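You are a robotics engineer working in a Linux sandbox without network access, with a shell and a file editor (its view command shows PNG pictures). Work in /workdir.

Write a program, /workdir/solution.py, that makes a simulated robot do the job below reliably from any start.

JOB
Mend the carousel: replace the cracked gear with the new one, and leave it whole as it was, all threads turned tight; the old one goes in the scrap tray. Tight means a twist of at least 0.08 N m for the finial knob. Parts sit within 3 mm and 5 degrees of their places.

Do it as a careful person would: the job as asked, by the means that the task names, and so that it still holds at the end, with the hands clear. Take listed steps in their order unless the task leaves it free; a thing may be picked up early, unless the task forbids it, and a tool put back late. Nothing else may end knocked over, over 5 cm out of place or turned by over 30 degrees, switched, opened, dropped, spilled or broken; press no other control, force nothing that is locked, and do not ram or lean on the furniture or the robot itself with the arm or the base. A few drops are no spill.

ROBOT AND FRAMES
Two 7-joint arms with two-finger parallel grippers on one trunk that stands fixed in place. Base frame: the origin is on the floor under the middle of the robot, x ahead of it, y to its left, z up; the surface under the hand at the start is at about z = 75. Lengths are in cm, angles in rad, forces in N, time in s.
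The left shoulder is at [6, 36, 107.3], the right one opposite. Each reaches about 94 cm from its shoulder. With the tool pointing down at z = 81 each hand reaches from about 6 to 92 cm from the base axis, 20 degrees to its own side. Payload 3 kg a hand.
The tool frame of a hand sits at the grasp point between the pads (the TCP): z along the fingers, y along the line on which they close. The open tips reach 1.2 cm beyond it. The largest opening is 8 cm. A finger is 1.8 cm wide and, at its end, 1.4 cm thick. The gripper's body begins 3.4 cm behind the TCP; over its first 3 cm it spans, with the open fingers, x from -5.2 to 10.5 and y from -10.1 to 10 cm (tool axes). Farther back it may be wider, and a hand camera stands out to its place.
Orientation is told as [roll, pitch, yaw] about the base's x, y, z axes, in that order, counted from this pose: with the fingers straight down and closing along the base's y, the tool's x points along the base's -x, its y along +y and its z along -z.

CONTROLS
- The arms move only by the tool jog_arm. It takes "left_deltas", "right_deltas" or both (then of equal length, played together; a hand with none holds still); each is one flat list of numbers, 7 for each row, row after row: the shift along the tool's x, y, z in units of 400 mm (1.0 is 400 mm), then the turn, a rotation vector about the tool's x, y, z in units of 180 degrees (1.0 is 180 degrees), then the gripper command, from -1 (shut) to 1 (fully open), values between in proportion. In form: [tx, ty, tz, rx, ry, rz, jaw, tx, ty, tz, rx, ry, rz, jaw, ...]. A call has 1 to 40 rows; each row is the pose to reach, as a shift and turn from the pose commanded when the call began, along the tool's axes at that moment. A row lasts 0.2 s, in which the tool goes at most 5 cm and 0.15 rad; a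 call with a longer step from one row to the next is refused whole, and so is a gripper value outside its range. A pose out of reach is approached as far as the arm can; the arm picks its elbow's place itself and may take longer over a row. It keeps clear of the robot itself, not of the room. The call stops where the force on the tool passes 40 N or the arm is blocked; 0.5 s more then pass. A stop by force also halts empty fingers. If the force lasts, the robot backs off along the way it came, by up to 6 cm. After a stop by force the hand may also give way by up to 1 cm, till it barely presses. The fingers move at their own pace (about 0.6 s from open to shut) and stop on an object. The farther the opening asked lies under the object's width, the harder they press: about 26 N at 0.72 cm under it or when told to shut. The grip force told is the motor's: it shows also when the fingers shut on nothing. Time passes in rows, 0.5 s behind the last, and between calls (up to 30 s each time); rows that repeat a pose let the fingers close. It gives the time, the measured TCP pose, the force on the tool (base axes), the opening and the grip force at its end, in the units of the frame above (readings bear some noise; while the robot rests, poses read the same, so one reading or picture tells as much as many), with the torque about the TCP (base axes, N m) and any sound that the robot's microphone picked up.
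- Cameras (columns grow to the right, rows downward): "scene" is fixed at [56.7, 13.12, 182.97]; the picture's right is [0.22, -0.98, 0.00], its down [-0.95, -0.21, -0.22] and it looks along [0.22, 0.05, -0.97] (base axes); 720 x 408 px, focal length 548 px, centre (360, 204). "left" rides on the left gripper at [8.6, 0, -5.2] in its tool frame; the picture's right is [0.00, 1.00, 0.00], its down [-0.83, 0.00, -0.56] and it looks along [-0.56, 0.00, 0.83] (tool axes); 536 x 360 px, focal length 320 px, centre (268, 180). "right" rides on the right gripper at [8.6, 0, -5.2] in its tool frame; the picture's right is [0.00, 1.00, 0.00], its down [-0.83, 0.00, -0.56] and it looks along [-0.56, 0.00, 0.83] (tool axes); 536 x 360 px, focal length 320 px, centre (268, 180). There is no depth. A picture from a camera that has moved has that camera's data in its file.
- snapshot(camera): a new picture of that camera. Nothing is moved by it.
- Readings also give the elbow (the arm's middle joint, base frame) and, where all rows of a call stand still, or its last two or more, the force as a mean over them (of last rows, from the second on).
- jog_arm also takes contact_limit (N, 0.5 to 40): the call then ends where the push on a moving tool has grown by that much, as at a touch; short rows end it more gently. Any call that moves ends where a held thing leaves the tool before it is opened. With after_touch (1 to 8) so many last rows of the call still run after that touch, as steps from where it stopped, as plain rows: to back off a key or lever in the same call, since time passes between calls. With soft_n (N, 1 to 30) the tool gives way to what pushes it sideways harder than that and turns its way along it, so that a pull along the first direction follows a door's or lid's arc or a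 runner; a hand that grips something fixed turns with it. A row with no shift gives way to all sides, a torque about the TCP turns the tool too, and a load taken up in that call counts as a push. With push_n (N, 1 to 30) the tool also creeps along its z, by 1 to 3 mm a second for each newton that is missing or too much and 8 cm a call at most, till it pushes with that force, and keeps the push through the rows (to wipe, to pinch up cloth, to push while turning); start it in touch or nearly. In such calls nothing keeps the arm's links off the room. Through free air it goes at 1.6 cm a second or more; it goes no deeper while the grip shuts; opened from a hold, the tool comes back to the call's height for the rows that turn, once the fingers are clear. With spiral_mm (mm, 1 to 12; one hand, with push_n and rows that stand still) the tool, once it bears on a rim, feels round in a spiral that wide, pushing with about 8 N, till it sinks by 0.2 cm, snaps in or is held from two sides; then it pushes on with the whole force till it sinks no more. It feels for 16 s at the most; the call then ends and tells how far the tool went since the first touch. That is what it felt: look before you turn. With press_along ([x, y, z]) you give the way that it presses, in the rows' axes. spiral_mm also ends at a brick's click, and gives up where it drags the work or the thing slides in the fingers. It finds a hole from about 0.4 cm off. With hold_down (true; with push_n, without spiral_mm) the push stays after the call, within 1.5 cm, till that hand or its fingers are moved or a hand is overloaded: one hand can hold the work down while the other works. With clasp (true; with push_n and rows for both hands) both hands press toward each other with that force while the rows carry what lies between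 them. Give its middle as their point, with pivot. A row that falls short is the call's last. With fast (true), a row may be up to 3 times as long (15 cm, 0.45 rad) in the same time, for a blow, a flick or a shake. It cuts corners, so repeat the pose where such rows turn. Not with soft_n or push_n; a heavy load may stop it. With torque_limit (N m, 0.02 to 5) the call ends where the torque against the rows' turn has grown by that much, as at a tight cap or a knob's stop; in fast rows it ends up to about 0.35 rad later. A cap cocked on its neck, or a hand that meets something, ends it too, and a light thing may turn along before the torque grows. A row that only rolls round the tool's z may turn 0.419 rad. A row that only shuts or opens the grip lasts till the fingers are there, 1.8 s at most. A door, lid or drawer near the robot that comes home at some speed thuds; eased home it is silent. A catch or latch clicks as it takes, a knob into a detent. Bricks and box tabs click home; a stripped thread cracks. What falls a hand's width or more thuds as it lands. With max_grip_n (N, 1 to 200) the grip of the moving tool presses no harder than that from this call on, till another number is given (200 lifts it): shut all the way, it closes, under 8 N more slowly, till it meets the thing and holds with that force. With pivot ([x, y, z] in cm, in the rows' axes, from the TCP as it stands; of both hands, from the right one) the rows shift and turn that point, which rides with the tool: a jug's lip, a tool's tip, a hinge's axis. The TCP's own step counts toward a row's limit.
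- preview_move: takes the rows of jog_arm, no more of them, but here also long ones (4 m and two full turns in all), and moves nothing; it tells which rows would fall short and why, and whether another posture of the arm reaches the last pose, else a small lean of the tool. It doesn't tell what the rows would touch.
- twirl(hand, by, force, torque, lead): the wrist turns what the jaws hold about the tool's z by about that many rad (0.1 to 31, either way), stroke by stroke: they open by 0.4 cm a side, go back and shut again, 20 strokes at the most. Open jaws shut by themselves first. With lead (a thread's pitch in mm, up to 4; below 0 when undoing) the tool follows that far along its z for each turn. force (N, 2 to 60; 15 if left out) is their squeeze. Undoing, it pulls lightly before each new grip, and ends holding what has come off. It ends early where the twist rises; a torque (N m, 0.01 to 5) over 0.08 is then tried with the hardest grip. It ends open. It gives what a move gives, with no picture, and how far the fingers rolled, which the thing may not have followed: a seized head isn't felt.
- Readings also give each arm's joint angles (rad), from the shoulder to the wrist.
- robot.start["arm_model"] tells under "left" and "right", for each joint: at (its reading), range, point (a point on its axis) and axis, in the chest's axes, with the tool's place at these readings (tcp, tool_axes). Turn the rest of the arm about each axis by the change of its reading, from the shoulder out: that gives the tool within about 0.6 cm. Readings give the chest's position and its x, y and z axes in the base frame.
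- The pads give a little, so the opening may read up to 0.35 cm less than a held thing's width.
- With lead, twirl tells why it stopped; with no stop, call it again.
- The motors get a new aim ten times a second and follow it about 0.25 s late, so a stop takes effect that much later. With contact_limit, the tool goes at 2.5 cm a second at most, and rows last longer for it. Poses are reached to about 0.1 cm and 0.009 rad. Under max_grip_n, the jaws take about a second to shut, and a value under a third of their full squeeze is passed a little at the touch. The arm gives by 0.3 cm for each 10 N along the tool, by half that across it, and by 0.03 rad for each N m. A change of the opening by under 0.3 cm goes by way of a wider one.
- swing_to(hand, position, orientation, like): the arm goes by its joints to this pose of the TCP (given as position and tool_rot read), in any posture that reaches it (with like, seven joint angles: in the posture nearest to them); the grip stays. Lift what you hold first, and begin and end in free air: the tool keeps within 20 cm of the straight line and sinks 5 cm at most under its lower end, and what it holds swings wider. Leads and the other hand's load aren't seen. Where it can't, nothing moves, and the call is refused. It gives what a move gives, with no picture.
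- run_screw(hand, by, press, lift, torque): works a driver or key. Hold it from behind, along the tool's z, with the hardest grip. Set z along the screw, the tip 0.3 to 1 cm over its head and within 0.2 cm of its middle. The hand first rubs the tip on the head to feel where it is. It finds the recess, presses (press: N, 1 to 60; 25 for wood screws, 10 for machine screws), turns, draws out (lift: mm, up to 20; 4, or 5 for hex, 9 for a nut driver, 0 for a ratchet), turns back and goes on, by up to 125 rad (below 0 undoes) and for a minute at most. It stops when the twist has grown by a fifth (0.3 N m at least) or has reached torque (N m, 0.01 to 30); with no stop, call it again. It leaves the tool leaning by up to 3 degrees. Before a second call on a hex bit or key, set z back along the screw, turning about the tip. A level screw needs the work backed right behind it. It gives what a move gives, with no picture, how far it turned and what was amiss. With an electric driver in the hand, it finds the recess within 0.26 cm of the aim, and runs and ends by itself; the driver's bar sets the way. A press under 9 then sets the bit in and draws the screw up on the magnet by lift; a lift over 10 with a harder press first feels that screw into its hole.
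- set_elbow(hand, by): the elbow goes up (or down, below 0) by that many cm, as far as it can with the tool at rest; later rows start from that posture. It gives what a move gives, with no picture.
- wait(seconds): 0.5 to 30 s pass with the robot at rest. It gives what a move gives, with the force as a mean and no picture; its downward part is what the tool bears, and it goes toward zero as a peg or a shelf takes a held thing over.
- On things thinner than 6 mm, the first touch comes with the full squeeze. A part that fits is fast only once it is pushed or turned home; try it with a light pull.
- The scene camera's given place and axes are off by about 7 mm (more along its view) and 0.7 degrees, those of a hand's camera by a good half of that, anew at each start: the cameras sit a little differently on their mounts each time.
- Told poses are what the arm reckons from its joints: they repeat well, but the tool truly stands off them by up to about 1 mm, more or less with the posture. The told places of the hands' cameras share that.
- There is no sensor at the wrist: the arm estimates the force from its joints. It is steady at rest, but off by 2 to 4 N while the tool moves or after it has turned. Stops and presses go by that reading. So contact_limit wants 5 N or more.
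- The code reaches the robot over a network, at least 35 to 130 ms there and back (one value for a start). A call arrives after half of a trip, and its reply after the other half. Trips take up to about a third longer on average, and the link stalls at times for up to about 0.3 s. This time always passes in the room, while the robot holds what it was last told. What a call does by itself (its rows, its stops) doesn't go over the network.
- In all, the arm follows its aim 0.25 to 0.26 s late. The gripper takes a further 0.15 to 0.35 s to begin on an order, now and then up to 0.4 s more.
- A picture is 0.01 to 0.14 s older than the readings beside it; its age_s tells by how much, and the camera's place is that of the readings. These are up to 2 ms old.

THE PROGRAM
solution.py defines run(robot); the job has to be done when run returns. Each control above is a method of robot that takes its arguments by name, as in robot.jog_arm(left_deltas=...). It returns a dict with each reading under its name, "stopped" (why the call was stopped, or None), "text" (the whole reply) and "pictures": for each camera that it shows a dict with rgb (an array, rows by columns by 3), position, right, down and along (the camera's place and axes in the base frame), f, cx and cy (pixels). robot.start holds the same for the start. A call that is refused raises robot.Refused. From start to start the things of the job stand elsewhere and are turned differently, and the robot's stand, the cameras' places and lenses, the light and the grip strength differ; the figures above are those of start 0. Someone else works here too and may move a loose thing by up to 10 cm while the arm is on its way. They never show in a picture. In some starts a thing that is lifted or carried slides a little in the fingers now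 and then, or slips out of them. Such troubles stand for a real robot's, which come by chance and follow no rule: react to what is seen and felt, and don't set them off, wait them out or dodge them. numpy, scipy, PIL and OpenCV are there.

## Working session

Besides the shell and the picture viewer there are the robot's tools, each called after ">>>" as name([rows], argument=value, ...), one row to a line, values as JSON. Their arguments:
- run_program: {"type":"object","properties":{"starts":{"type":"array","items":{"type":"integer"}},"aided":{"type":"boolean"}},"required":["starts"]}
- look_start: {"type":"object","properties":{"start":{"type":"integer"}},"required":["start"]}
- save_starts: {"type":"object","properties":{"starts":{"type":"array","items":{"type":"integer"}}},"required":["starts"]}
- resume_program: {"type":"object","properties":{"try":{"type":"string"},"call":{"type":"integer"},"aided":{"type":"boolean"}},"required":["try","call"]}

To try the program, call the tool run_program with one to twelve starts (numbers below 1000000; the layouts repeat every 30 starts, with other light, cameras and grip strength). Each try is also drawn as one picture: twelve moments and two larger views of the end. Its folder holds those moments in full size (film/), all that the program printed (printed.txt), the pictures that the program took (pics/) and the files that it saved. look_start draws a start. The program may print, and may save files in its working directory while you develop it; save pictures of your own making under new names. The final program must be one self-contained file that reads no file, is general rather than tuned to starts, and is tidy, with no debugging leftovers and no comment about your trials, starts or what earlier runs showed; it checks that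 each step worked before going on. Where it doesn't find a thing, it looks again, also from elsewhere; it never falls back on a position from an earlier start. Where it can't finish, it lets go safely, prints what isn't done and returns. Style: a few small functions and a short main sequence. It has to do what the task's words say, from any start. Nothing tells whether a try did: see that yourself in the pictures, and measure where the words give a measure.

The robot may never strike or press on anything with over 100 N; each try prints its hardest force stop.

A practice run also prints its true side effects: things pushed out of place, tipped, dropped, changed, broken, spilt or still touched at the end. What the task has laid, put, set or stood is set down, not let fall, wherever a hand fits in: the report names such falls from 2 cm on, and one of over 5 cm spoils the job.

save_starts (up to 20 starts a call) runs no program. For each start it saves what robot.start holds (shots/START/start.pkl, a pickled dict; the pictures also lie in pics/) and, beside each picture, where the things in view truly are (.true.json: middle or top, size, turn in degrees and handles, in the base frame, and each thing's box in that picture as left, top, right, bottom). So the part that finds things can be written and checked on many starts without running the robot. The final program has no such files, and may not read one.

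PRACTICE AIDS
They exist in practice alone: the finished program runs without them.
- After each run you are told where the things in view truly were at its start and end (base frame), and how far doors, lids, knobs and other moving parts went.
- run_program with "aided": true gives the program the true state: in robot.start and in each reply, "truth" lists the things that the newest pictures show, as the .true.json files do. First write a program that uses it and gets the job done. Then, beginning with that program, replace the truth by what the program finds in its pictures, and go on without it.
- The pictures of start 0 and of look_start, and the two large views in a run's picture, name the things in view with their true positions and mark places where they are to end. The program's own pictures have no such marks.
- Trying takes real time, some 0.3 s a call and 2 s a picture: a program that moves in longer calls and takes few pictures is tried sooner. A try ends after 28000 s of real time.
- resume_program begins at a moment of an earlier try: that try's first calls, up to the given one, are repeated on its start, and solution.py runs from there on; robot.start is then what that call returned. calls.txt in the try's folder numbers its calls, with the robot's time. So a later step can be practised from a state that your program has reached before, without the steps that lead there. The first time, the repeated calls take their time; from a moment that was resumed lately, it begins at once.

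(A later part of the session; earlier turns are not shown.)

View /workdir/pics/a.png

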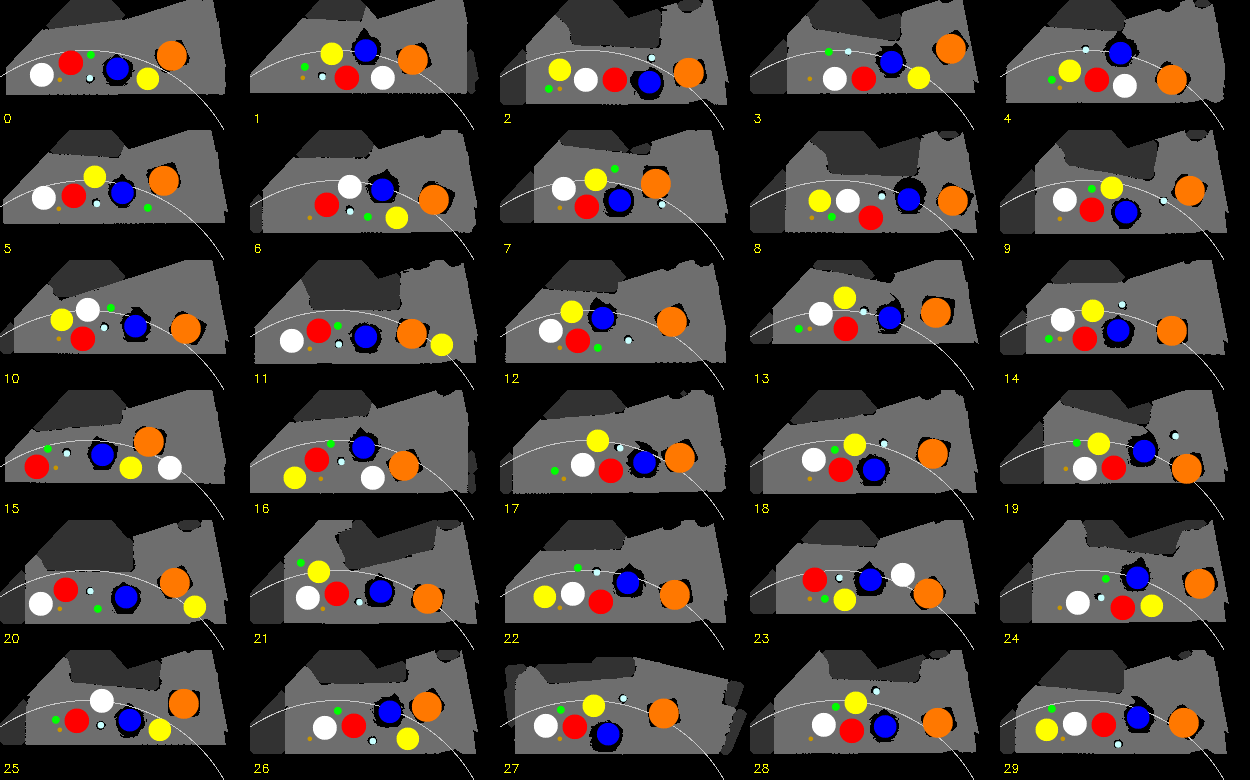

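```bash
cd /workdir && wc -l core.py && sed -n 1,330p core.py
```

```text
1042 core.py
"""Mend the carousel: take it apart, swap the cracked gear for the new one and rebuild it.

Lengths are in cm and angles in rad. A hand's attitude is a lean (of the fingers, out of the
vertical) and a heading (the way they lean; the hand's camera is on that side).
"""
from contextlib import suppress
from dataclasses import dataclass, replace

import cv2
import numpy as np
from scipy import ndimage
from scipy.spatial.transform import Rotation

UP = np.array([0.0, 0.0, 1.0])
TABLE = 75.0
AXLE_TOP, PIN_TOP, TRAY_FLOOR = 14.3, 2.7, 0.4  # above the table
PIN_OFFSET = 2.7  # from the axle
FINGERTIP = 1.49  # how far a leaning finger reaches below the TCP
LOOK_Z, CARRY_Z, SURVEY_Z = 93.5, 95.5, 108.0  # heights of the TCP
STATIONS = [(72, 38), (72, 2), (60, 2), (60, 38)]  # views that cover the table between them
FLAT, STEEP = np.radians(42), np.radians(30)  # leans that keep the gripper's body off the axle
MIDDLE_TURN = np.radians(135)  # the middle of the wrist's range
MEETING = np.array([55.0, 0.0, 122.0])  # where one hand passes a part to the other
PITCH = 0.1
STROKE = 5.2  # how far the wrist rolls between two grips of the finial
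THREAD = 7  # the length of its thread, in strokes
TRIES = 16
CELL = 0.5
GRID = np.stack(np.meshgrid(np.arange(45, 110, CELL), np.arange(-45, 80, CELL), indexing="ij"), -1)

# Weights of R, G and B under which a thing stands out.
RED, YELLOW, GREEN, BLUE = (1, -1, 0), (0.5, 0.5, -1), (0, 1, -1), (-1, 0, 1)
BEIGE, GOLD, LIGHT = (0, 1, -0.7), (1, 0, -0.6), (0.5, 0.5, 0)

# Least and most brightness, redness and yellowness against the table, and the share of the thing in that colour.
COLOURS = {
    "base": ((-9, -9, -9), (9, 0.2, -0.25), 0.9),
    "cracked gear": ((0, 0.08, 0.25), (9, 0.6, 0.75), 0.65),
    "new gear": ((0.3, -0.3, -0.3), (9, 0.3, 0.25), 0.65),
    "green gear": ((-9, -9, 0.5), (9, -0.08, 9), 0.85),
    "lid": ((-0.3, -0.05, 0.6), (9, 0.7, 9), 0.95),
    "platform": ((0.3, -0.3, -0.3), (9, 0.35, 0.3), 0.8),
    "canopy": ((-9, 1.5, -9), (9, 9, 0.6), 0.45),
    "finial": ((-9, 0.25, 0.5), (9, 0.9, 9), 0.8),
    "tray": ((-9, 0.75, 0.55), (9, 9, 9), 0.7),
}


class Trouble(Exception):
    """The job cannot go on."""


class Mishap(Trouble):
    """A part was missed, lost or not seated; the step can be tried again."""


# ---------------------------------------------------------------- geometry

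def ahead(heading):
    return np.array([np.cos(heading), np.sin(heading), 0.0 * heading]).T


def apart(a, b):
    """Distance as seen from above."""
    return np.linalg.norm(np.asarray(a)[..., :2] - np.asarray(b)[..., :2], axis=-1)


def wrap(angle, period=2 * np.pi):
    return (angle + period / 2) % period - period / 2


def tool_frame(lean, heading):
    return Rotation.from_euler("xyz", [np.pi, -lean, heading])


def rotation(pose):
    """The turn of a pose (position, yaw, tilt)."""
    return Rotation.from_rotvec([*pose[4:6], 0]) * Rotation.from_rotvec(pose[3] * UP)


def ring(radius, height, wall=0.0, hole=False, angles=None):
    """Outline samples (point, tangent, height of the wall below) with the part to their left."""
    if angles is None:
        angles = np.linspace(0, 2 * np.pi, 32 if hole else 96, endpoint=False)
    tangents = ahead(angles + (-1 if hole else 1) * np.pi / 2)
    return np.c_[radius * ahead(angles) + height * UP, tangents, np.full(len(angles), wall)]


def stripes():
    """Outline samples of the canopy's six red stripes."""
    samples = []
    for start in np.arange(6) * np.pi / 3:
        for angle, way in ((start, 1), (start + np.pi / 6, -1)):
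            slope = ahead(angle) - 0.357 * UP
            samples += [[*(3.263 * UP + r * slope), *(way * slope), 0] for r in np.linspace(2, 5.8, 8)]
        samples += list(ring(6.2, 1.05, 1.05, angles=start + np.linspace(0.07, 0.45, 7)))
    return np.array(samples)


def block(x, half_width, back):
    """Points that fill a box in the tool frame."""
    spans = x, (-half_width, half_width), (-back[1], -back[0])
    axes = [np.linspace(low, high, int((high - low) / 0.7) + 2) for low, high in spans]
    return np.stack(np.meshgrid(*axes), -1).reshape(-1, 3)


GRIPPER = np.vstack([
    block((-0.9, 0.9), 2.8, (-1.2, 1.0)), block((-0.9, 0.9), 4.0, (1.0, 3.4)),  # fingers
    block((-2.1, 2.1), 10.1, (3.4, 6.0)), block((-3.1, 3.1), 10.1, (6.0, 11.0)),  # body
    block((-5.2, -3.0), 1.7, (5.0, 9.0)), block((-4.4, 4.4), 4.4, (12.0, 22.0)),  # plug, wrist
    block((3.0, 8.5), 0.5, (8.0, 10.2)), block((7.6, 11.5), 1.3, (5.6, 9.1)),  # camera
])


@dataclass(eq=False)
class Part:
    name: str
    shade: tuple
    outline: np.ndarray
    solids: list  # upright cylinders (radius, height) that enclose it, the widest first
    seat: float = 0.0  # height of its underside above the table in the whole carousel
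    hold: float = 0.0  # height of the grasp above its underside
    width: float = 0.0  # opening of the jaws on it
    lean: float = FLAT
    entry: float = AXLE_TOP  # height of its underside when its hole meets what it goes over
    position: np.ndarray = None  # middle of its underside
    yaw: float = 0.0  # direction of the canopy's stripes or the base's pin
    tilt: tuple = (0.0, 0.0)  # as a level rotation vector
    turned: float = 0.0  # by how much the hands have turned it
    heading: float = None  # of the hand that set it down
    fallen: bool = False  # it is not known to stand on the table or on its seat
    axis: np.ndarray = None  # of a fallen part, from its underside to its top

    @property
    def radius(self):
        return self.solids[0][0]

    def grasp_point(self, position, attitude):
        lean, heading = attitude
        return position + self.hold * UP - 0.25 * lean * ahead(heading)


# ---------------------------------------------------------------- vision

class View:
    """A picture of a hand's camera in linear light, with the fingers blanked out."""

    def __init__(self, picture, hand):
        self.origin = np.asarray(picture["position"])
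        self.axes = np.array([picture["right"], picture["down"], picture["along"]])
        self.focal, self.centre = picture["f"], np.array([picture["cx"], picture["cy"]]) - 0.5
        self.mount = hand.mount
        self.light = (picture["rgb"].astype(np.float32) / 255) ** 2.2
        for side in (-1, 1):
            finger = [[x, side * (hand.gap / 2 + y), z] for x in (-1, 1)
                      for y, z in ((0, 1.3), (1.6, 1.3), (2.8, -2.5), (0, -2.5))]
            self.cover(self.light, hand.position + hand.frame.apply(finger), np.nan)
        self.brightness = self.light.max(2)

    def cover(self, image, corners, value):
        """Paint over a convex body."""
        cv2.fillConvexPoly(image, cv2.convexHull(np.int32(self.project(corners))), [value] * 3)

    def from_above(self, image, height):
        """An image's values at the cells of GRID at a height; NaN out of sight."""
        return sample(image, self.project(np.dstack([GRID, np.full(GRID.shape[:2], height)])))

    def project(self, points, change=0.0):
        """Pixels of points. The mount is the camera's shift and turn from its told place."""
        mount = self.mount + change
        local = (points - self.origin) @ self.axes.T + mount[:3]
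        local = local + np.cross(mount[3:], local)
        return self.centre + self.focal * local[..., :2] / local[..., 2:].clip(0.5)

    def trace(self, outline, pose):
        """Pixels and outward normals of an outline. A wall that faces the camera shows its foot."""
        turn = rotation(pose)
        points, tangents, axis = turn.apply(outline[:, :3]) + pose[:3], turn.apply(outline[:, 3:6]), turn.apply(UP)
        facing = (np.cross(tangents, axis) * (self.origin - points)).sum(1) > 0
        points -= np.outer(facing * outline[:, 6], axis)
        pixels = self.project(points, pose[6:])
        along = self.project(points + 0.01 * tangents, pose[6:]) - pixels
        return pixels, along[:, ::-1] * [-1, 1] / np.linalg.norm(along, axis=1, keepdims=True)


def sample(image, pixels):
    return ndimage.map_coordinates(image, [pixels[..., 1], pixels[..., 0]], order=1, cval=np.nan)


def find_edges(view, part, pose, spread, reach):
    """For each visible outline sample: how it moves with each unknown, and how far off an edge is."""
    pixels, normals = view.trace(part.outline, pose)
    moved = [view.trace(part.outline, pose + 1e-5 * step)[0] if step.any() else pixels for step in np.diag(spread)]
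    slopes = list(((moved - pixels) * normals).sum(2) * 1e5)
    reach = min(reach, int(np.ptp(pixels[:, 0]) / 4.5) + 1)
    steps = np.arange(-reach - 2, reach + 2.1, 0.25)
    profiles = sample(view.light @ np.float32(part.shade), pixels[:, None] + steps[:, None] * normals[:, None])
    fall = -ndimage.gaussian_filter(profiles, (1, 4), order=(0, 1), truncate=2)[:, 8:-8]
    visible, fall = np.isfinite(fall[:, 4 * reach]), np.nan_to_num(fall)
    offsets = steps[8 + fall.argmax(1)]
    found = (fall.max(1) > 0.005 * sample(view.brightness, pixels)) & (abs(offsets) < reach)
    return np.transpose(slopes + [np.where(found, offsets, 1e3)])[visible]


def fit(part, views, shift=(1, 1, 0), tilt=0.0, mount=(0, 0)):
    """Fit a part's outline to the views. The arguments tell how far each unknown may be off.

    Returns its pose (position, yaw, two tilts), the change of the camera's mount and the share
    of the visible outline that lies on edges.
    """
    start = np.r_[part.position, part.yaw, part.tilt, np.zeros(6)]
    spread = np.r_[shift, 0.2, tilt, tilt, np.repeat(mount, 3)]
    unknown = np.zeros(12)
    for reach in (14, 9, 6, 4, 3):
        edges = np.vstack([find_edges(view, part, start + spread * unknown, spread, reach) for view in views])
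        slopes, offsets, step = edges[:, :-1], edges[:, -1], np.zeros(12)
        for _ in range(5):
            weighted = slopes.T / (1 + ((offsets - slopes @ step) * 3 / reach) ** 2) ** 2
            step = np.linalg.solve(weighted @ slopes + np.eye(12), weighted @ offsets - unknown)
        unknown += step
    pose = start + spread * unknown
    return pose[:6], pose[6:], (abs(offsets - slopes @ step) < 2.5).sum() / max(len(offsets), 30)


def posture(part, views):
    """How a fallen part lies near its position: the share of its outline on edges, its position and its axis."""
    floor, height = part.position[2], part.solids[-1][1]
    radius, _, wall = part.outline[0, :3]
    hole = ring(0.27, 0, hole=True)
    faces = [(part, UP, 0.1), (part, UP, 0.4)]  # the look from above, the part's axis in it, a tilt to begin with
    if "gear" in part.name:
        faces += [(replace(part, outline=np.vstack([ring(radius, 0, wall), hole])), -UP, tilt) for tilt in (0.1, 1.0)]
    elif part.name == "finial":
        faces = [(part, UP, 0), (replace(part, shade=GOLD, outline=np.vstack([ring(radius, 0)[::3], hole])), -UP, 0)]
    pose, _, share = fit(part, views)
    found = [(share + 0.1, pose[:3], UP)]
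    highest, random = max(height + 1.5, 0.75 * part.radius), np.random.default_rng(0)
    for face, axis, tilt in faces:
        for count in range(24):
            pose = np.r_[part.position, part.yaw + count * np.pi / 3, tilt * ahead(count * np.pi / 12)[:2]]
            pose[:2] += random.normal(0, 0.17 * part.radius, 2) - 0.4 * height * rotation(pose).apply(axis)[:2]
            pose[2] += random.uniform(axis[2] < 0, highest - 1.5)
            trial = replace(face, position=pose[:3], yaw=pose[3], tilt=pose[4:])
            pose, _, share = fit(trial, views, (1, 1, 1), tilt=0.3 * (tilt > 0))
            if -0.4 < pose[2] - floor < highest:
                found.append((share, pose[:3], rotation(pose).apply(axis)))
    return max(found, key=lambda result: result[0])


def spot(part, view, others=()):
    """How well each cell of GRID matches a part's colour and size, from 0 to 1."""
    red, green, blue = np.log(view.light / np.nanmedian(view.light, (0, 1)) + 0.05).transpose(2, 0, 1)
    tone, (low, high, cover) = np.dstack([green, red - green, green - blue]), COLOURS[part.name]
    glare = (green > 0.5) & (part.fallen and part.name == "finial")  # its underside mirrors the lamps
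    alike = np.float32(np.all((tone > low) & (tone < high), 2) | glare)
    for other in others:
        for radius, height in other.solids:
            rim = other.position + ring(radius + 0.3, 0)[:, :3]
            view.cover(alike, np.vstack([rim, rim + height * UP]), 0)
    alike = view.from_above(ndimage.uniform_filter(alike, 3), part.position[2] + part.outline[0, 2])
    distance = np.hypot(*np.mgrid[-20:21, -20:21]) * CELL - part.radius
    disc, around = distance < 0, abs(distance - 0.8) < 0.5
    return cv2.filter2D(np.nan_to_num(alike), -1, disc / disc.sum() - around / around.sum()) / cover


def stripe_yaw(canopy, view):
    angles = np.linspace(0, 2 * np.pi, 180, endpoint=False)
    red = sample(view.light @ np.float32(RED), view.project(canopy.position + 1.7 * UP + 4.5 * ahead(angles)))
    return np.angle(np.nansum(red * np.exp(6j * angles))) / 6 - np.pi / 12


def pin_yaw(base, view):
    """Direction from the axle to the bright top of the small gear's pin."""
    angles = np.linspace(0, 2 * np.pi, 360, endpoint=False)
    light = sample(view.light[..., 0], view.project(base.position + PIN_TOP * UP + PIN_OFFSET * ahead(angles)))
    return np.angle(np.nansum((2 * light - np.nanmax(light) - np.nanmedian(light)).clip(0) * np.exp(1j * angles)))


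def table_map(view, height):
    """For each cell of GRID: 1 in the view's largest smooth, bright area, 0 outside, NaN if unseen."""
    tone = ndimage.gaussian_filter(np.log(view.light + 0.01), (1.5, 1.5, 0))
    slope = np.hypot(*np.gradient(tone, axis=(0, 1))).max(2)
    smooth = slope < 0.02 + 2.5 * np.nanmedian(slope)
    bright = tone[..., 1] > np.percentile(tone[..., 1][smooth], 70) - 0.7
    areas, _ = ndimage.label(ndimage.binary_erosion(smooth & bright, border_value=1))
    table = np.where(np.isnan(slope), np.nan, areas == np.bincount(areas[areas > 0]).argmax())
    return view.from_above(table, height).round()


# ---------------------------------------------------------------- moving a hand

class Hand:
    """One arm. position and frame are as measured; aim is the pose it is taken to be told."""

    def __init__(self, robot, side):
        self.robot, self.side = robot, side
        self.sign = 1 if side == "left" else -1
        self.shoulder = np.array([6, 36 * self.sign, 107.3])
        self.mount = np.zeros(6)
        self.opening = 8.0
        self.read(robot.start)

    def read(self, reply):
        """Take over a reply's readings; returns why the call ended early, if it did."""
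        self.position = np.array(reply[f"{self.side}_position"], float)
        self.frame = Rotation.from_euler("xyz", reply[f"{self.side}_tool_rot"]) * tool_frame(0, np.pi)
        self.gap = reply[f"{self.side}_finger_gap"]
        self.aim = self.position, self.frame
        if self.opening == 0 and self.gap < 0.8:
            self.opening = 2.5
            raise Mishap("the fingers are empty")
        return reply["stopped"] or ("out of reach" if "out of reach" in reply["text"] else "")

    @property
    def attitude(self):
        x, y, z = self.aim[1].as_matrix().T
        turn = self.turn(self.position, np.arctan2(y[0], -y[1]))
        return np.arctan2(x[2], -z[2]), self.heading(self.position, turn)

    def heading(self, position, turn=0.0):
        """The heading of a hand that is turned to its own side from the line of the arm."""
        return np.arctan2(position[1] - self.shoulder[1], position[0] - self.shoulder[0]) + self.sign * turn

    def turn(self, position, heading):
        """The turn, counted within the wrist's range, that gives a heading."""
        return MIDDLE_TURN + wrap(self.sign * (heading - self.heading(position)) - MIDDLE_TURN)

    def slack(self, position, attitude):
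        """By how much the arm could stretch farther at a pose."""
        fingers = tool_frame(*attitude).apply(UP)
```

```bash
cd /workdir && sed -n 330,690p core.py
```

```text
        fingers = tool_frame(*attitude).apply(UP)
        arm = position - 20.7 * fingers - self.shoulder
        return 71.9 - np.hypot(arm @ fingers, np.linalg.norm(np.cross(arm, fingers)) - 8.8)

    def within_reach(self, position, attitude, margin):
        """A position, drawn in towards the shoulder if the arm would have less slack than the margin."""
        return position - max(0, margin - self.slack(position, attitude)) * ahead(self.heading(position))

    def body(self, position, attitude):
        """Balls (centres, radii) round the gripper, and round the wrist however the elbow stands."""
        frame = tool_frame(*attitude)
        root = position - 20.7 * frame.apply(UP)
        inward = (self.shoulder - root) / np.linalg.norm(self.shoulder - root)
        x, y, _ = frame.inv().apply(inward)
        wrists = root + 8.8 * frame.apply(ahead(np.arctan2(y, x) + self.sign * np.linspace(0, 1, 5)))
        centres = np.vstack([position + frame.apply(GRIPPER), wrists, wrists + 8 * inward])
        return centres, np.r_[np.zeros(len(GRIPPER)), np.full(10, 6.5)]

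    def jog(self, rows, **options):
        """Play rows of (shift, turn) in the tool's axes."""
        rows = np.c_[np.array(rows) / np.repeat([40, np.pi], 3), np.full(len(rows), self.opening / 4 - 1)]
        return self.read(self.robot.jog_arm(**{f"{self.side}_deltas": rows.ravel().tolist()}, **options))

    def move(self, position, attitude=None, step=4.0, margin=-np.inf, **options):
        """Go as straight as a margin of reach allows; returns why it ended early, if it did."""
        if attitude is not None:
            self.wanted = attitude
        start, end = np.r_[self.aim[0], self.attitude], np.r_[position, self.wanted]
        count = int(max(np.linalg.norm((end - start)[:3]) / step, np.linalg.norm((end - start)[3:]) / 0.13)) + 2
        poses = np.linspace(start, end, count)
        for pose in poses[1:-1]:
            pose[:3] = self.within_reach(pose[:3], pose[3:], margin)
        for leg in np.array_split(poses, count // 23 + 1):
            origin, back = self.aim[0], self.aim[1].inv()
            rows = [np.r_[back.apply(pose[:3] - origin), (back * tool_frame(*pose[3:])).as_rotvec()] for pose in leg]
            while np.linalg.norm(rows[0][3:]) > 0.14:
                rows.insert(0, rows[0] * 0.6)
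            stopped = self.jog(rows, **options)
            if stopped:
                return stopped
            frames = Rotation.concatenate([tool_frame(*leg[-1, 3:]), self.frame])
            self.aim = 0.7 * leg[-1, :3] + 0.3 * self.position, frames.mean([0.7, 0.3])
        return ""

    def settle(self, position):
        """Creep up to a position, and close in on it as far as the arm can."""
        for _ in range(4):
            self.move(position, step=0.2)
            if apart(self.position, position) < 0.035:
                break

    def level(self, height, **options):
        return self.move(np.r_[self.aim[0][:2], height], **options)

    def press(self, position, step=0.1):
        """Sink to a position until something is touched."""
        stopped = self.move(position, step=step, contact_limit=5)
        if stopped:
            self.aim = np.r_[position[:2], self.position[2]], tool_frame(*self.wanted)
        return stopped

    def touch(self, position):
        """Sink onto something that should stop the hand at a position; returns how much higher it does."""
        if self.position[2] > position[2] + 2:
            self.press(position + UP, step=0.45)
        for _ in range(3):
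            if not self.press(position - 0.5 * UP) or self.position[2] < position[2] + 0.15:
                break
        return self.position[2] - position[2]

    def unfold(self):
        """Swing to a pose high over the table, in the posture that leaves the joints most room."""
        self.wanted = FLAT, 0.0
        self.read(self.robot.swing_to(hand=self.side, position=[70, 34 * self.sign, SURVEY_Z],
                                      orientation=[0, FLAT, np.pi], like=[0, 0.3, 0, 2.0, 0, 0.2, -np.pi]))

    def rise(self):
        if self.position[2] < LOOK_Z - 0.5:
            self.level(LOOK_Z, step=2.5)

    def travel(self, position, attitude, step=4.0):
        """Go to a pose above everything on the table."""
        self.rise()
        stopped = self.move(position, attitude, step, margin=1)
        if stopped == "out of reach":
            self.move(self.shoulder + 55 * ahead(self.heading(self.position)), self.attitude)
            self.unfold()
            stopped = self.move(position, attitude, 2, margin=1)
        if stopped:
            raise Trouble(f"the arm did not get to its place ({stopped})")

    def rest(self):
        self.travel([52, 44 * self.sign, 116], self.attitude)

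    def jaws(self, opening, force=200):
        self.opening, aim = opening, self.aim
        self.jog([np.zeros(6)] * 2, max_grip_n=force)
        self.aim = aim

    def close_on(self, point, width):
        """Sink to a point and grasp something of a known width."""
        self.move(point, step=0.4, contact_limit=8)
        self.jaws(0)
        if abs(self.gap - width) > 0.25 or self.position[2] > point[2] + 0.5:
            self.jaws(width + 1.5)
            raise Mishap("a part is badly held")

    def roll(self, angle, advance=0.0):
        """Turn the upright hand clockwise while it sinks by advance."""
        shares = np.linspace(0, 1, int(max(abs(angle) / 0.4, abs(advance) / 0.1)) + 2)[1:]
        position, frame = self.aim
        if self.jog(np.outer(shares, [0, 0, advance, 0, 0, angle])):
            raise Trouble("the wrist was stopped while turning")
        self.aim = position - advance * UP, frame * Rotation.from_rotvec([0, 0, angle])
        self.wanted = 0.0, self.attitude[1]

    def face(self, turn):
        """Roll the upright hand to a turn."""
        self.roll(self.attitude[1] - self.heading(self.position, turn))

    def twirl(self, angle, **options):
        """Turn a knob on its thread, stroke by stroke; returns why that ended early, if it did."""
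        stopped = self.read(self.robot.twirl(hand=self.side, by=angle, lead=10 * PITCH * np.sign(angle), **options))
        self.opening = 0.0 if "still held" in stopped else self.gap
        self.wanted = 0.0, self.attitude[1]
        return stopped

    def view(self):
        aim = self.aim
        self.read(self.robot.wait(seconds=0.5))
        self.aim = aim
        return View(self.robot.snapshot(camera=self.side)["pictures"][self.side], self)

    def attitudes(self, place, lean):
        """Attitudes for work at a place. Unless the arm is stretched out, the wrist must stay bent."""
        least = 30 if lean and self.slack(place, (lean, self.heading(place))) > 12 else -22.5
        turns = sorted(np.radians(np.arange(least, 121 if lean else 211, 7.5)), key=lambda turn: abs(turn - 0.8))
        return [(lean, self.heading(place, turn)) for turn in turns]

    def view_from(self, position, attitude):
        """A view from a pose, or from as near to it as the arm reaches."""
        self.rise()
        self.opening = 8.0
        self.travel(self.within_reach(position, attitude, 2), attitude)
        return self.view()

    def look(self, place, height=LOOK_Z):
        """A view from straight above a place."""
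        poses = [(np.r_[place[:2], height] - 4 * ahead(heading), (lean, heading))
                 for lean, heading in self.attitudes(np.r_[place[:2], height], FLAT)]
        return self.view_from(*max(poses, key=lambda pose: min(self.slack(*pose), 3)))


# ---------------------------------------------------------------- the job

class Bench:
    """The things on the table, and the steps that handle them."""

    def __init__(self, robot):
        self.left, self.right = Hand(robot, "left"), Hand(robot, "right")
        self.hand = self.left
        self.table = TABLE
        self.on_table = np.ones(GRID.shape[:2], bool)
        self.to_edge = self.to_clutter = np.ones(GRID.shape[:2])
        self.load = None  # the part in the hand
        self.offset = None  # the middle of its underside, in the tool frame
        self.taken = None  # the attitude it was taken in
        self.home = None  # the carousel's position as found
        self.stripes = np.nan  # the canopy's last yaw on the carousel, unless it has been off since
        self.base = Part("base", BLUE, ring(5.8, 3.4, 3.4), [(5.8, 3.4), (0.3, AXLE_TOP)])
        self.new_gear = Part("new gear", LIGHT, np.vstack([ring(1.57, 0.6), ring(0.22, 1.8, hole=True)]),
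                             [(1.7, 0.7), (0.8, 1.8)], 1.0, 2.05, 1.23, STEEP, PIN_TOP)
        self.old_gear = replace(self.new_gear, name="cracked gear", shade=BEIGE)
        self.drive = Part("green gear", GREEN, np.vstack([ring(1.96, 0.6), ring(0.32, 2.55, hole=True)]),
                          [(2.0, 0.7), (0.9, 2.6)], 2.15, 2.65, 1.7)
        self.lid = Part("lid", YELLOW, ring(5.8, 1.0, 0.2), [(5.8, 1.0), (1.4, 2.0)], 2.6, 2.47, 2.72, FLAT, 3.9)
        self.platform = Part("platform", LIGHT, ring(6.0, 0.4, 0.4), [(6.0, 2.4), (1.2, 6.1)], 4.7, 4.4, 2.35)
        self.canopy = Part("canopy", RED, stripes(), [(6.2, 2.0), (3.6, 2.9), (1.2, 4.2)], 9.4, 4.3, 2.3, FLAT, 12.8)
        self.finial = Part("finial", YELLOW, ring(1.17, 1.3, 1.3), [(1.2, 2.1)], 13.7, 1.35, 2.33, 0.0)
        self.tray = Part("tray", RED, ring(7.5, 3.0), [(7.5, 3.0)])
        self.stack = [self.base, self.old_gear, self.drive, self.lid, self.platform, self.canopy, self.finial]
        self.things = self.stack + [self.new_gear, self.tray]
        for part in self.things:
            part.position = (TABLE + part.seat * (part in self.stack)) * UP

    @property
    def top(self):
        """The part by which the carousel is seen from above."""
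        return [part for part in self.stack if part.radius > 5][-1]

    def seat(self, part):
        """Where a part belongs in the carousel."""
        return self.base.position + part.seat * UP + (part.lean == STEEP) * PIN_OFFSET * ahead(self.base.yaw)

    # ---- finding things

    def shift(self, part, position):
        """Note a part's new position; what stands on the same axle has moved with it."""
        step = np.r_[position[:2] - part.position[:2], 0]
        for other in self.stack if part in self.stack and part.lean != STEEP else [part]:
            other.position = other.position + step

    def likeness(self, part, view, known):
        """How much each cell of the table looks like a part, leaving out the other known things."""
        others = [other for other in known if apart(other.position, view.origin) < 40
                  and apart(other.position, part.position) > max(other.radius, part.radius)]
        return spot(part, view, others) * self.on_table

    def sightings(self, part, view, near, known):
        """Places in a view that look like a part, the nearest first."""
        score = self.likeness(part, view, known) - 1e-3 * apart(GRID, near)
        places = GRID[(score > 0.45) & (score == ndimage.maximum_filter(score, 13))]
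        return places[np.argsort(apart(places, near))]

    def circle(self, part):
        """Slanting views of a part from four sides, as far as there is room."""
        hand, above = self.hand, np.r_[part.position[:2], LOOK_Z]
        attitudes = [(0, hand.heading(above, turn)) for turn in np.radians([0, 270, 180, 90])]
        return [hand.view_from(above, attitude) for attitude in attitudes
                if self.clearance(hand, above, attitude, part) > 0] or [hand.view()]

    def examine(self, part):
        """Find out how a fallen part lies; tells whether it is there."""
        views, seat = self.circle(part), self.seat(part)
        floor = seat[2] if apart(part.position, seat) < 1 else self.table
        trial = replace(part, position=np.r_[part.position[:2], floor])
        share, position, axis = posture(replace(trial, yaw=stripe_yaw(trial, views[0])), views)
        if share < 0.6:
            return False
        seated = apart(position, seat) < 0.6 and axis[2] > 0.9
        part.position, part.axis, part.fallen = position, axis, not seated and position[2] != floor
        if seated:
            part.position = seat if part is self.finial else position
            self.stack.append(part)
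        return True

    def measure(self, part, view):
        """Refine a part's position by its outline in a close view; tells whether it is there."""
        if part is self.canopy:
            part.yaw = stripe_yaw(part, view)
        pose, _, share = fit(part, [view])
        if share < 0.45:
            return False
        self.shift(part, pose)
        if part is self.canopy is self.top:
            self.base.turned += np.nan_to_num(wrap(pose[3] - self.stripes, np.pi / 3))
            self.stripes = pose[3]
        return True

    def centre(self, view):
        """Take the open carousel's position from the bright top of its axle, and its turn from the pin."""
        axle = Part("axle", LIGHT, ring(0.215, AXLE_TOP), [], position=self.base.position)
        self.shift(self.base, fit(axle, [view], (0.2, 0.2, 0))[0])
        if self.top is self.base:
            self.base.yaw = pin_yaw(self.base, view)

    def confirm(self, part, place, known):
        """Look straight down on a place; tells whether the part is there."""
        last, view = part.position, self.hand.look(place)
        for found in self.sightings(part, view, place, known)[:1]:
            self.shift(part, found)
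            if apart(found, place) > 3:
                break
            if self.examine(part) if part.fallen else part is self.tray or self.measure(part, view):
                if part is self.top and self.finial not in self.stack:
                    self.centre(view)
                return True
        self.shift(part, last)
        return False

    def locate(self, part):
        """Look for a part where it was, then all over the table; for a fallen one also on other things."""
        if self.confirm(part, part.position, self.things):
            return
        for known in [self.things, []] if part.fallen else [self.things]:
            for station in [part.position] + [s for s in STATIONS if self.hand is self.left or s[1] < 20]:
                places = self.sightings(part, self.hand.look(station, SURVEY_Z), part.position, known)
                if any(self.confirm(part, place, known) for place in places[:3]):
                    return
        raise Mishap(f"the {part.name} cannot be found")

    def calibrate(self):
        """Fit the camera's mount and the table's height to views of the canopy from all sides."""
        hand, canopy = self.hand, self.canopy
        views = [hand.look(canopy.position, height) for height in (104, LOOK_Z)] + self.circle(canopy)
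        pose, change, _ = fit(canopy, views, (1, 1, 1), mount=(0.3, 0.005))
        hand.mount += change
        self.table = pose[2] - canopy.seat
        self.shift(canopy, pose)
        for part in self.things:
            part.position = part.position + (self.table - TABLE) * UP
        self.home = self.base.position

    def match_camera(self):
        """Fit the mount of a hand's camera that has not been used yet to views of the carousel."""
        if not self.hand.mount.any():
            views = [self.hand.look(self.base.position, height) for height in (104, LOOK_Z)]
            self.hand.mount += fit(self.top, views, (0, 0, 0), mount=(0.3, 0.005))[1]

    def map_table(self, views):
        """Note for each cell how far it is from the edge of the bare table, and from tall things."""
        cells = np.fmax.reduce([table_map(view, self.table) for view in views])
        strange = (cells != 1) & (apart(GRID, self.base.position) > 9) & (apart(GRID, self.tray.position) > 10.5)
        self.on_table = ~ndimage.binary_opening(strange, np.ones((13, 13)), border_value=1)
        clutter = ~self.on_table & (cells == 0) & (cells == 1).any(1, keepdims=True)
        self.to_clutter = CELL * ndimage.distance_transform_edt(~ndimage.binary_opening(clutter, iterations=3))
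        self.to_edge = CELL * ndimage.distance_transform_edt(cells == 1)

    def survey(self):
        self.right.rest()
        self.left.unfold()
        views = [self.hand.look(station, SURVEY_Z) for station in STATIONS]
        for part in self.canopy, self.tray, self.new_gear:
            score = sum(self.likeness(part, view, self.things).clip(0) ** 2 for view in views)
            self.shift(part, GRID.reshape(-1, 2)[score.argmax()])
            self.locate(part)
            if part is self.canopy:
                self.calibrate()
            elif part is self.tray:
                self.map_table(views)

    # ---- planning

    def clearance(self, hand, position, attitude, part):
        """How far the gripper at a pose stays from everything but the part."""
        points, sizes = hand.body(position, attitude)
        feet = points[sizes == 0, :2] - np.outer(points[sizes == 0, 2] - self.table, [0.4, 0])  # the leaflet leans back
        gaps = [ndimage.map_coordinates(self.to_clutter, (feet - GRID[0, 0]).T / CELL, order=1, cval=9).min()]
        for other in self.things:
            for radius, height in other.solids:
                if other is not part and apart(position, other.position) > radius + 1:
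                    beside, above = apart(points, other.position) - radius, points[:, 2] - other.position[2] - height
                    to_balls = np.hypot(beside.clip(0), above.clip(0)) - sizes
                    gaps.append(np.where(sizes, to_balls, np.maximum(beside, 3 * above)).min())
        return min(gaps)

    def attitude(self, hand, lean, part, position, margins=(1.5, 0.8, 0.1)):
        """The best attitude in which a hand can hold the part at a position, or None."""
        options = hand.attitudes(position, lean)
        if apart(position, self.seat(part)) < 1:
            if part.lean == STEEP:  # the axle must pass between finger and camera
                turns = hand.turn(position, self.base.yaw + np.radians([135, 225]))
                options = [(lean, hand.heading(position, turn)) for turn in sorted(turns, key=lambda t: abs(t - 1.1))
                           if -0.4 < turn < 5.1]
            elif part is self.load and part.lean == FLAT:  # turn it back as it was
                options.sort(key=lambda option: abs(option[1] - self.taken[1] + part.turned))
                margins = margins[1:]
        elif part is not self.load and part.lean == FLAT and part.heading is not None:
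            options.sort(key=lambda option: abs(option[1] - part.heading))
            margins = margins[1:]
        for margin in margins:
            for attitude in options:
                point = part.grasp_point(position, attitude)
                if hand.slack(point, attitude) > margin and self.clearance(hand, point, attitude, part) > margin:
                    return attitude
        return None

    def free_place(self, part, holds):
        """A bare place where the part can be reached in each of the holds (hand, lean)."""
        handy = (50, 50) if part is self.finial else (70, self.base.position[1] + 12)
        if any(hand is self.right for hand, _ in holds):
```

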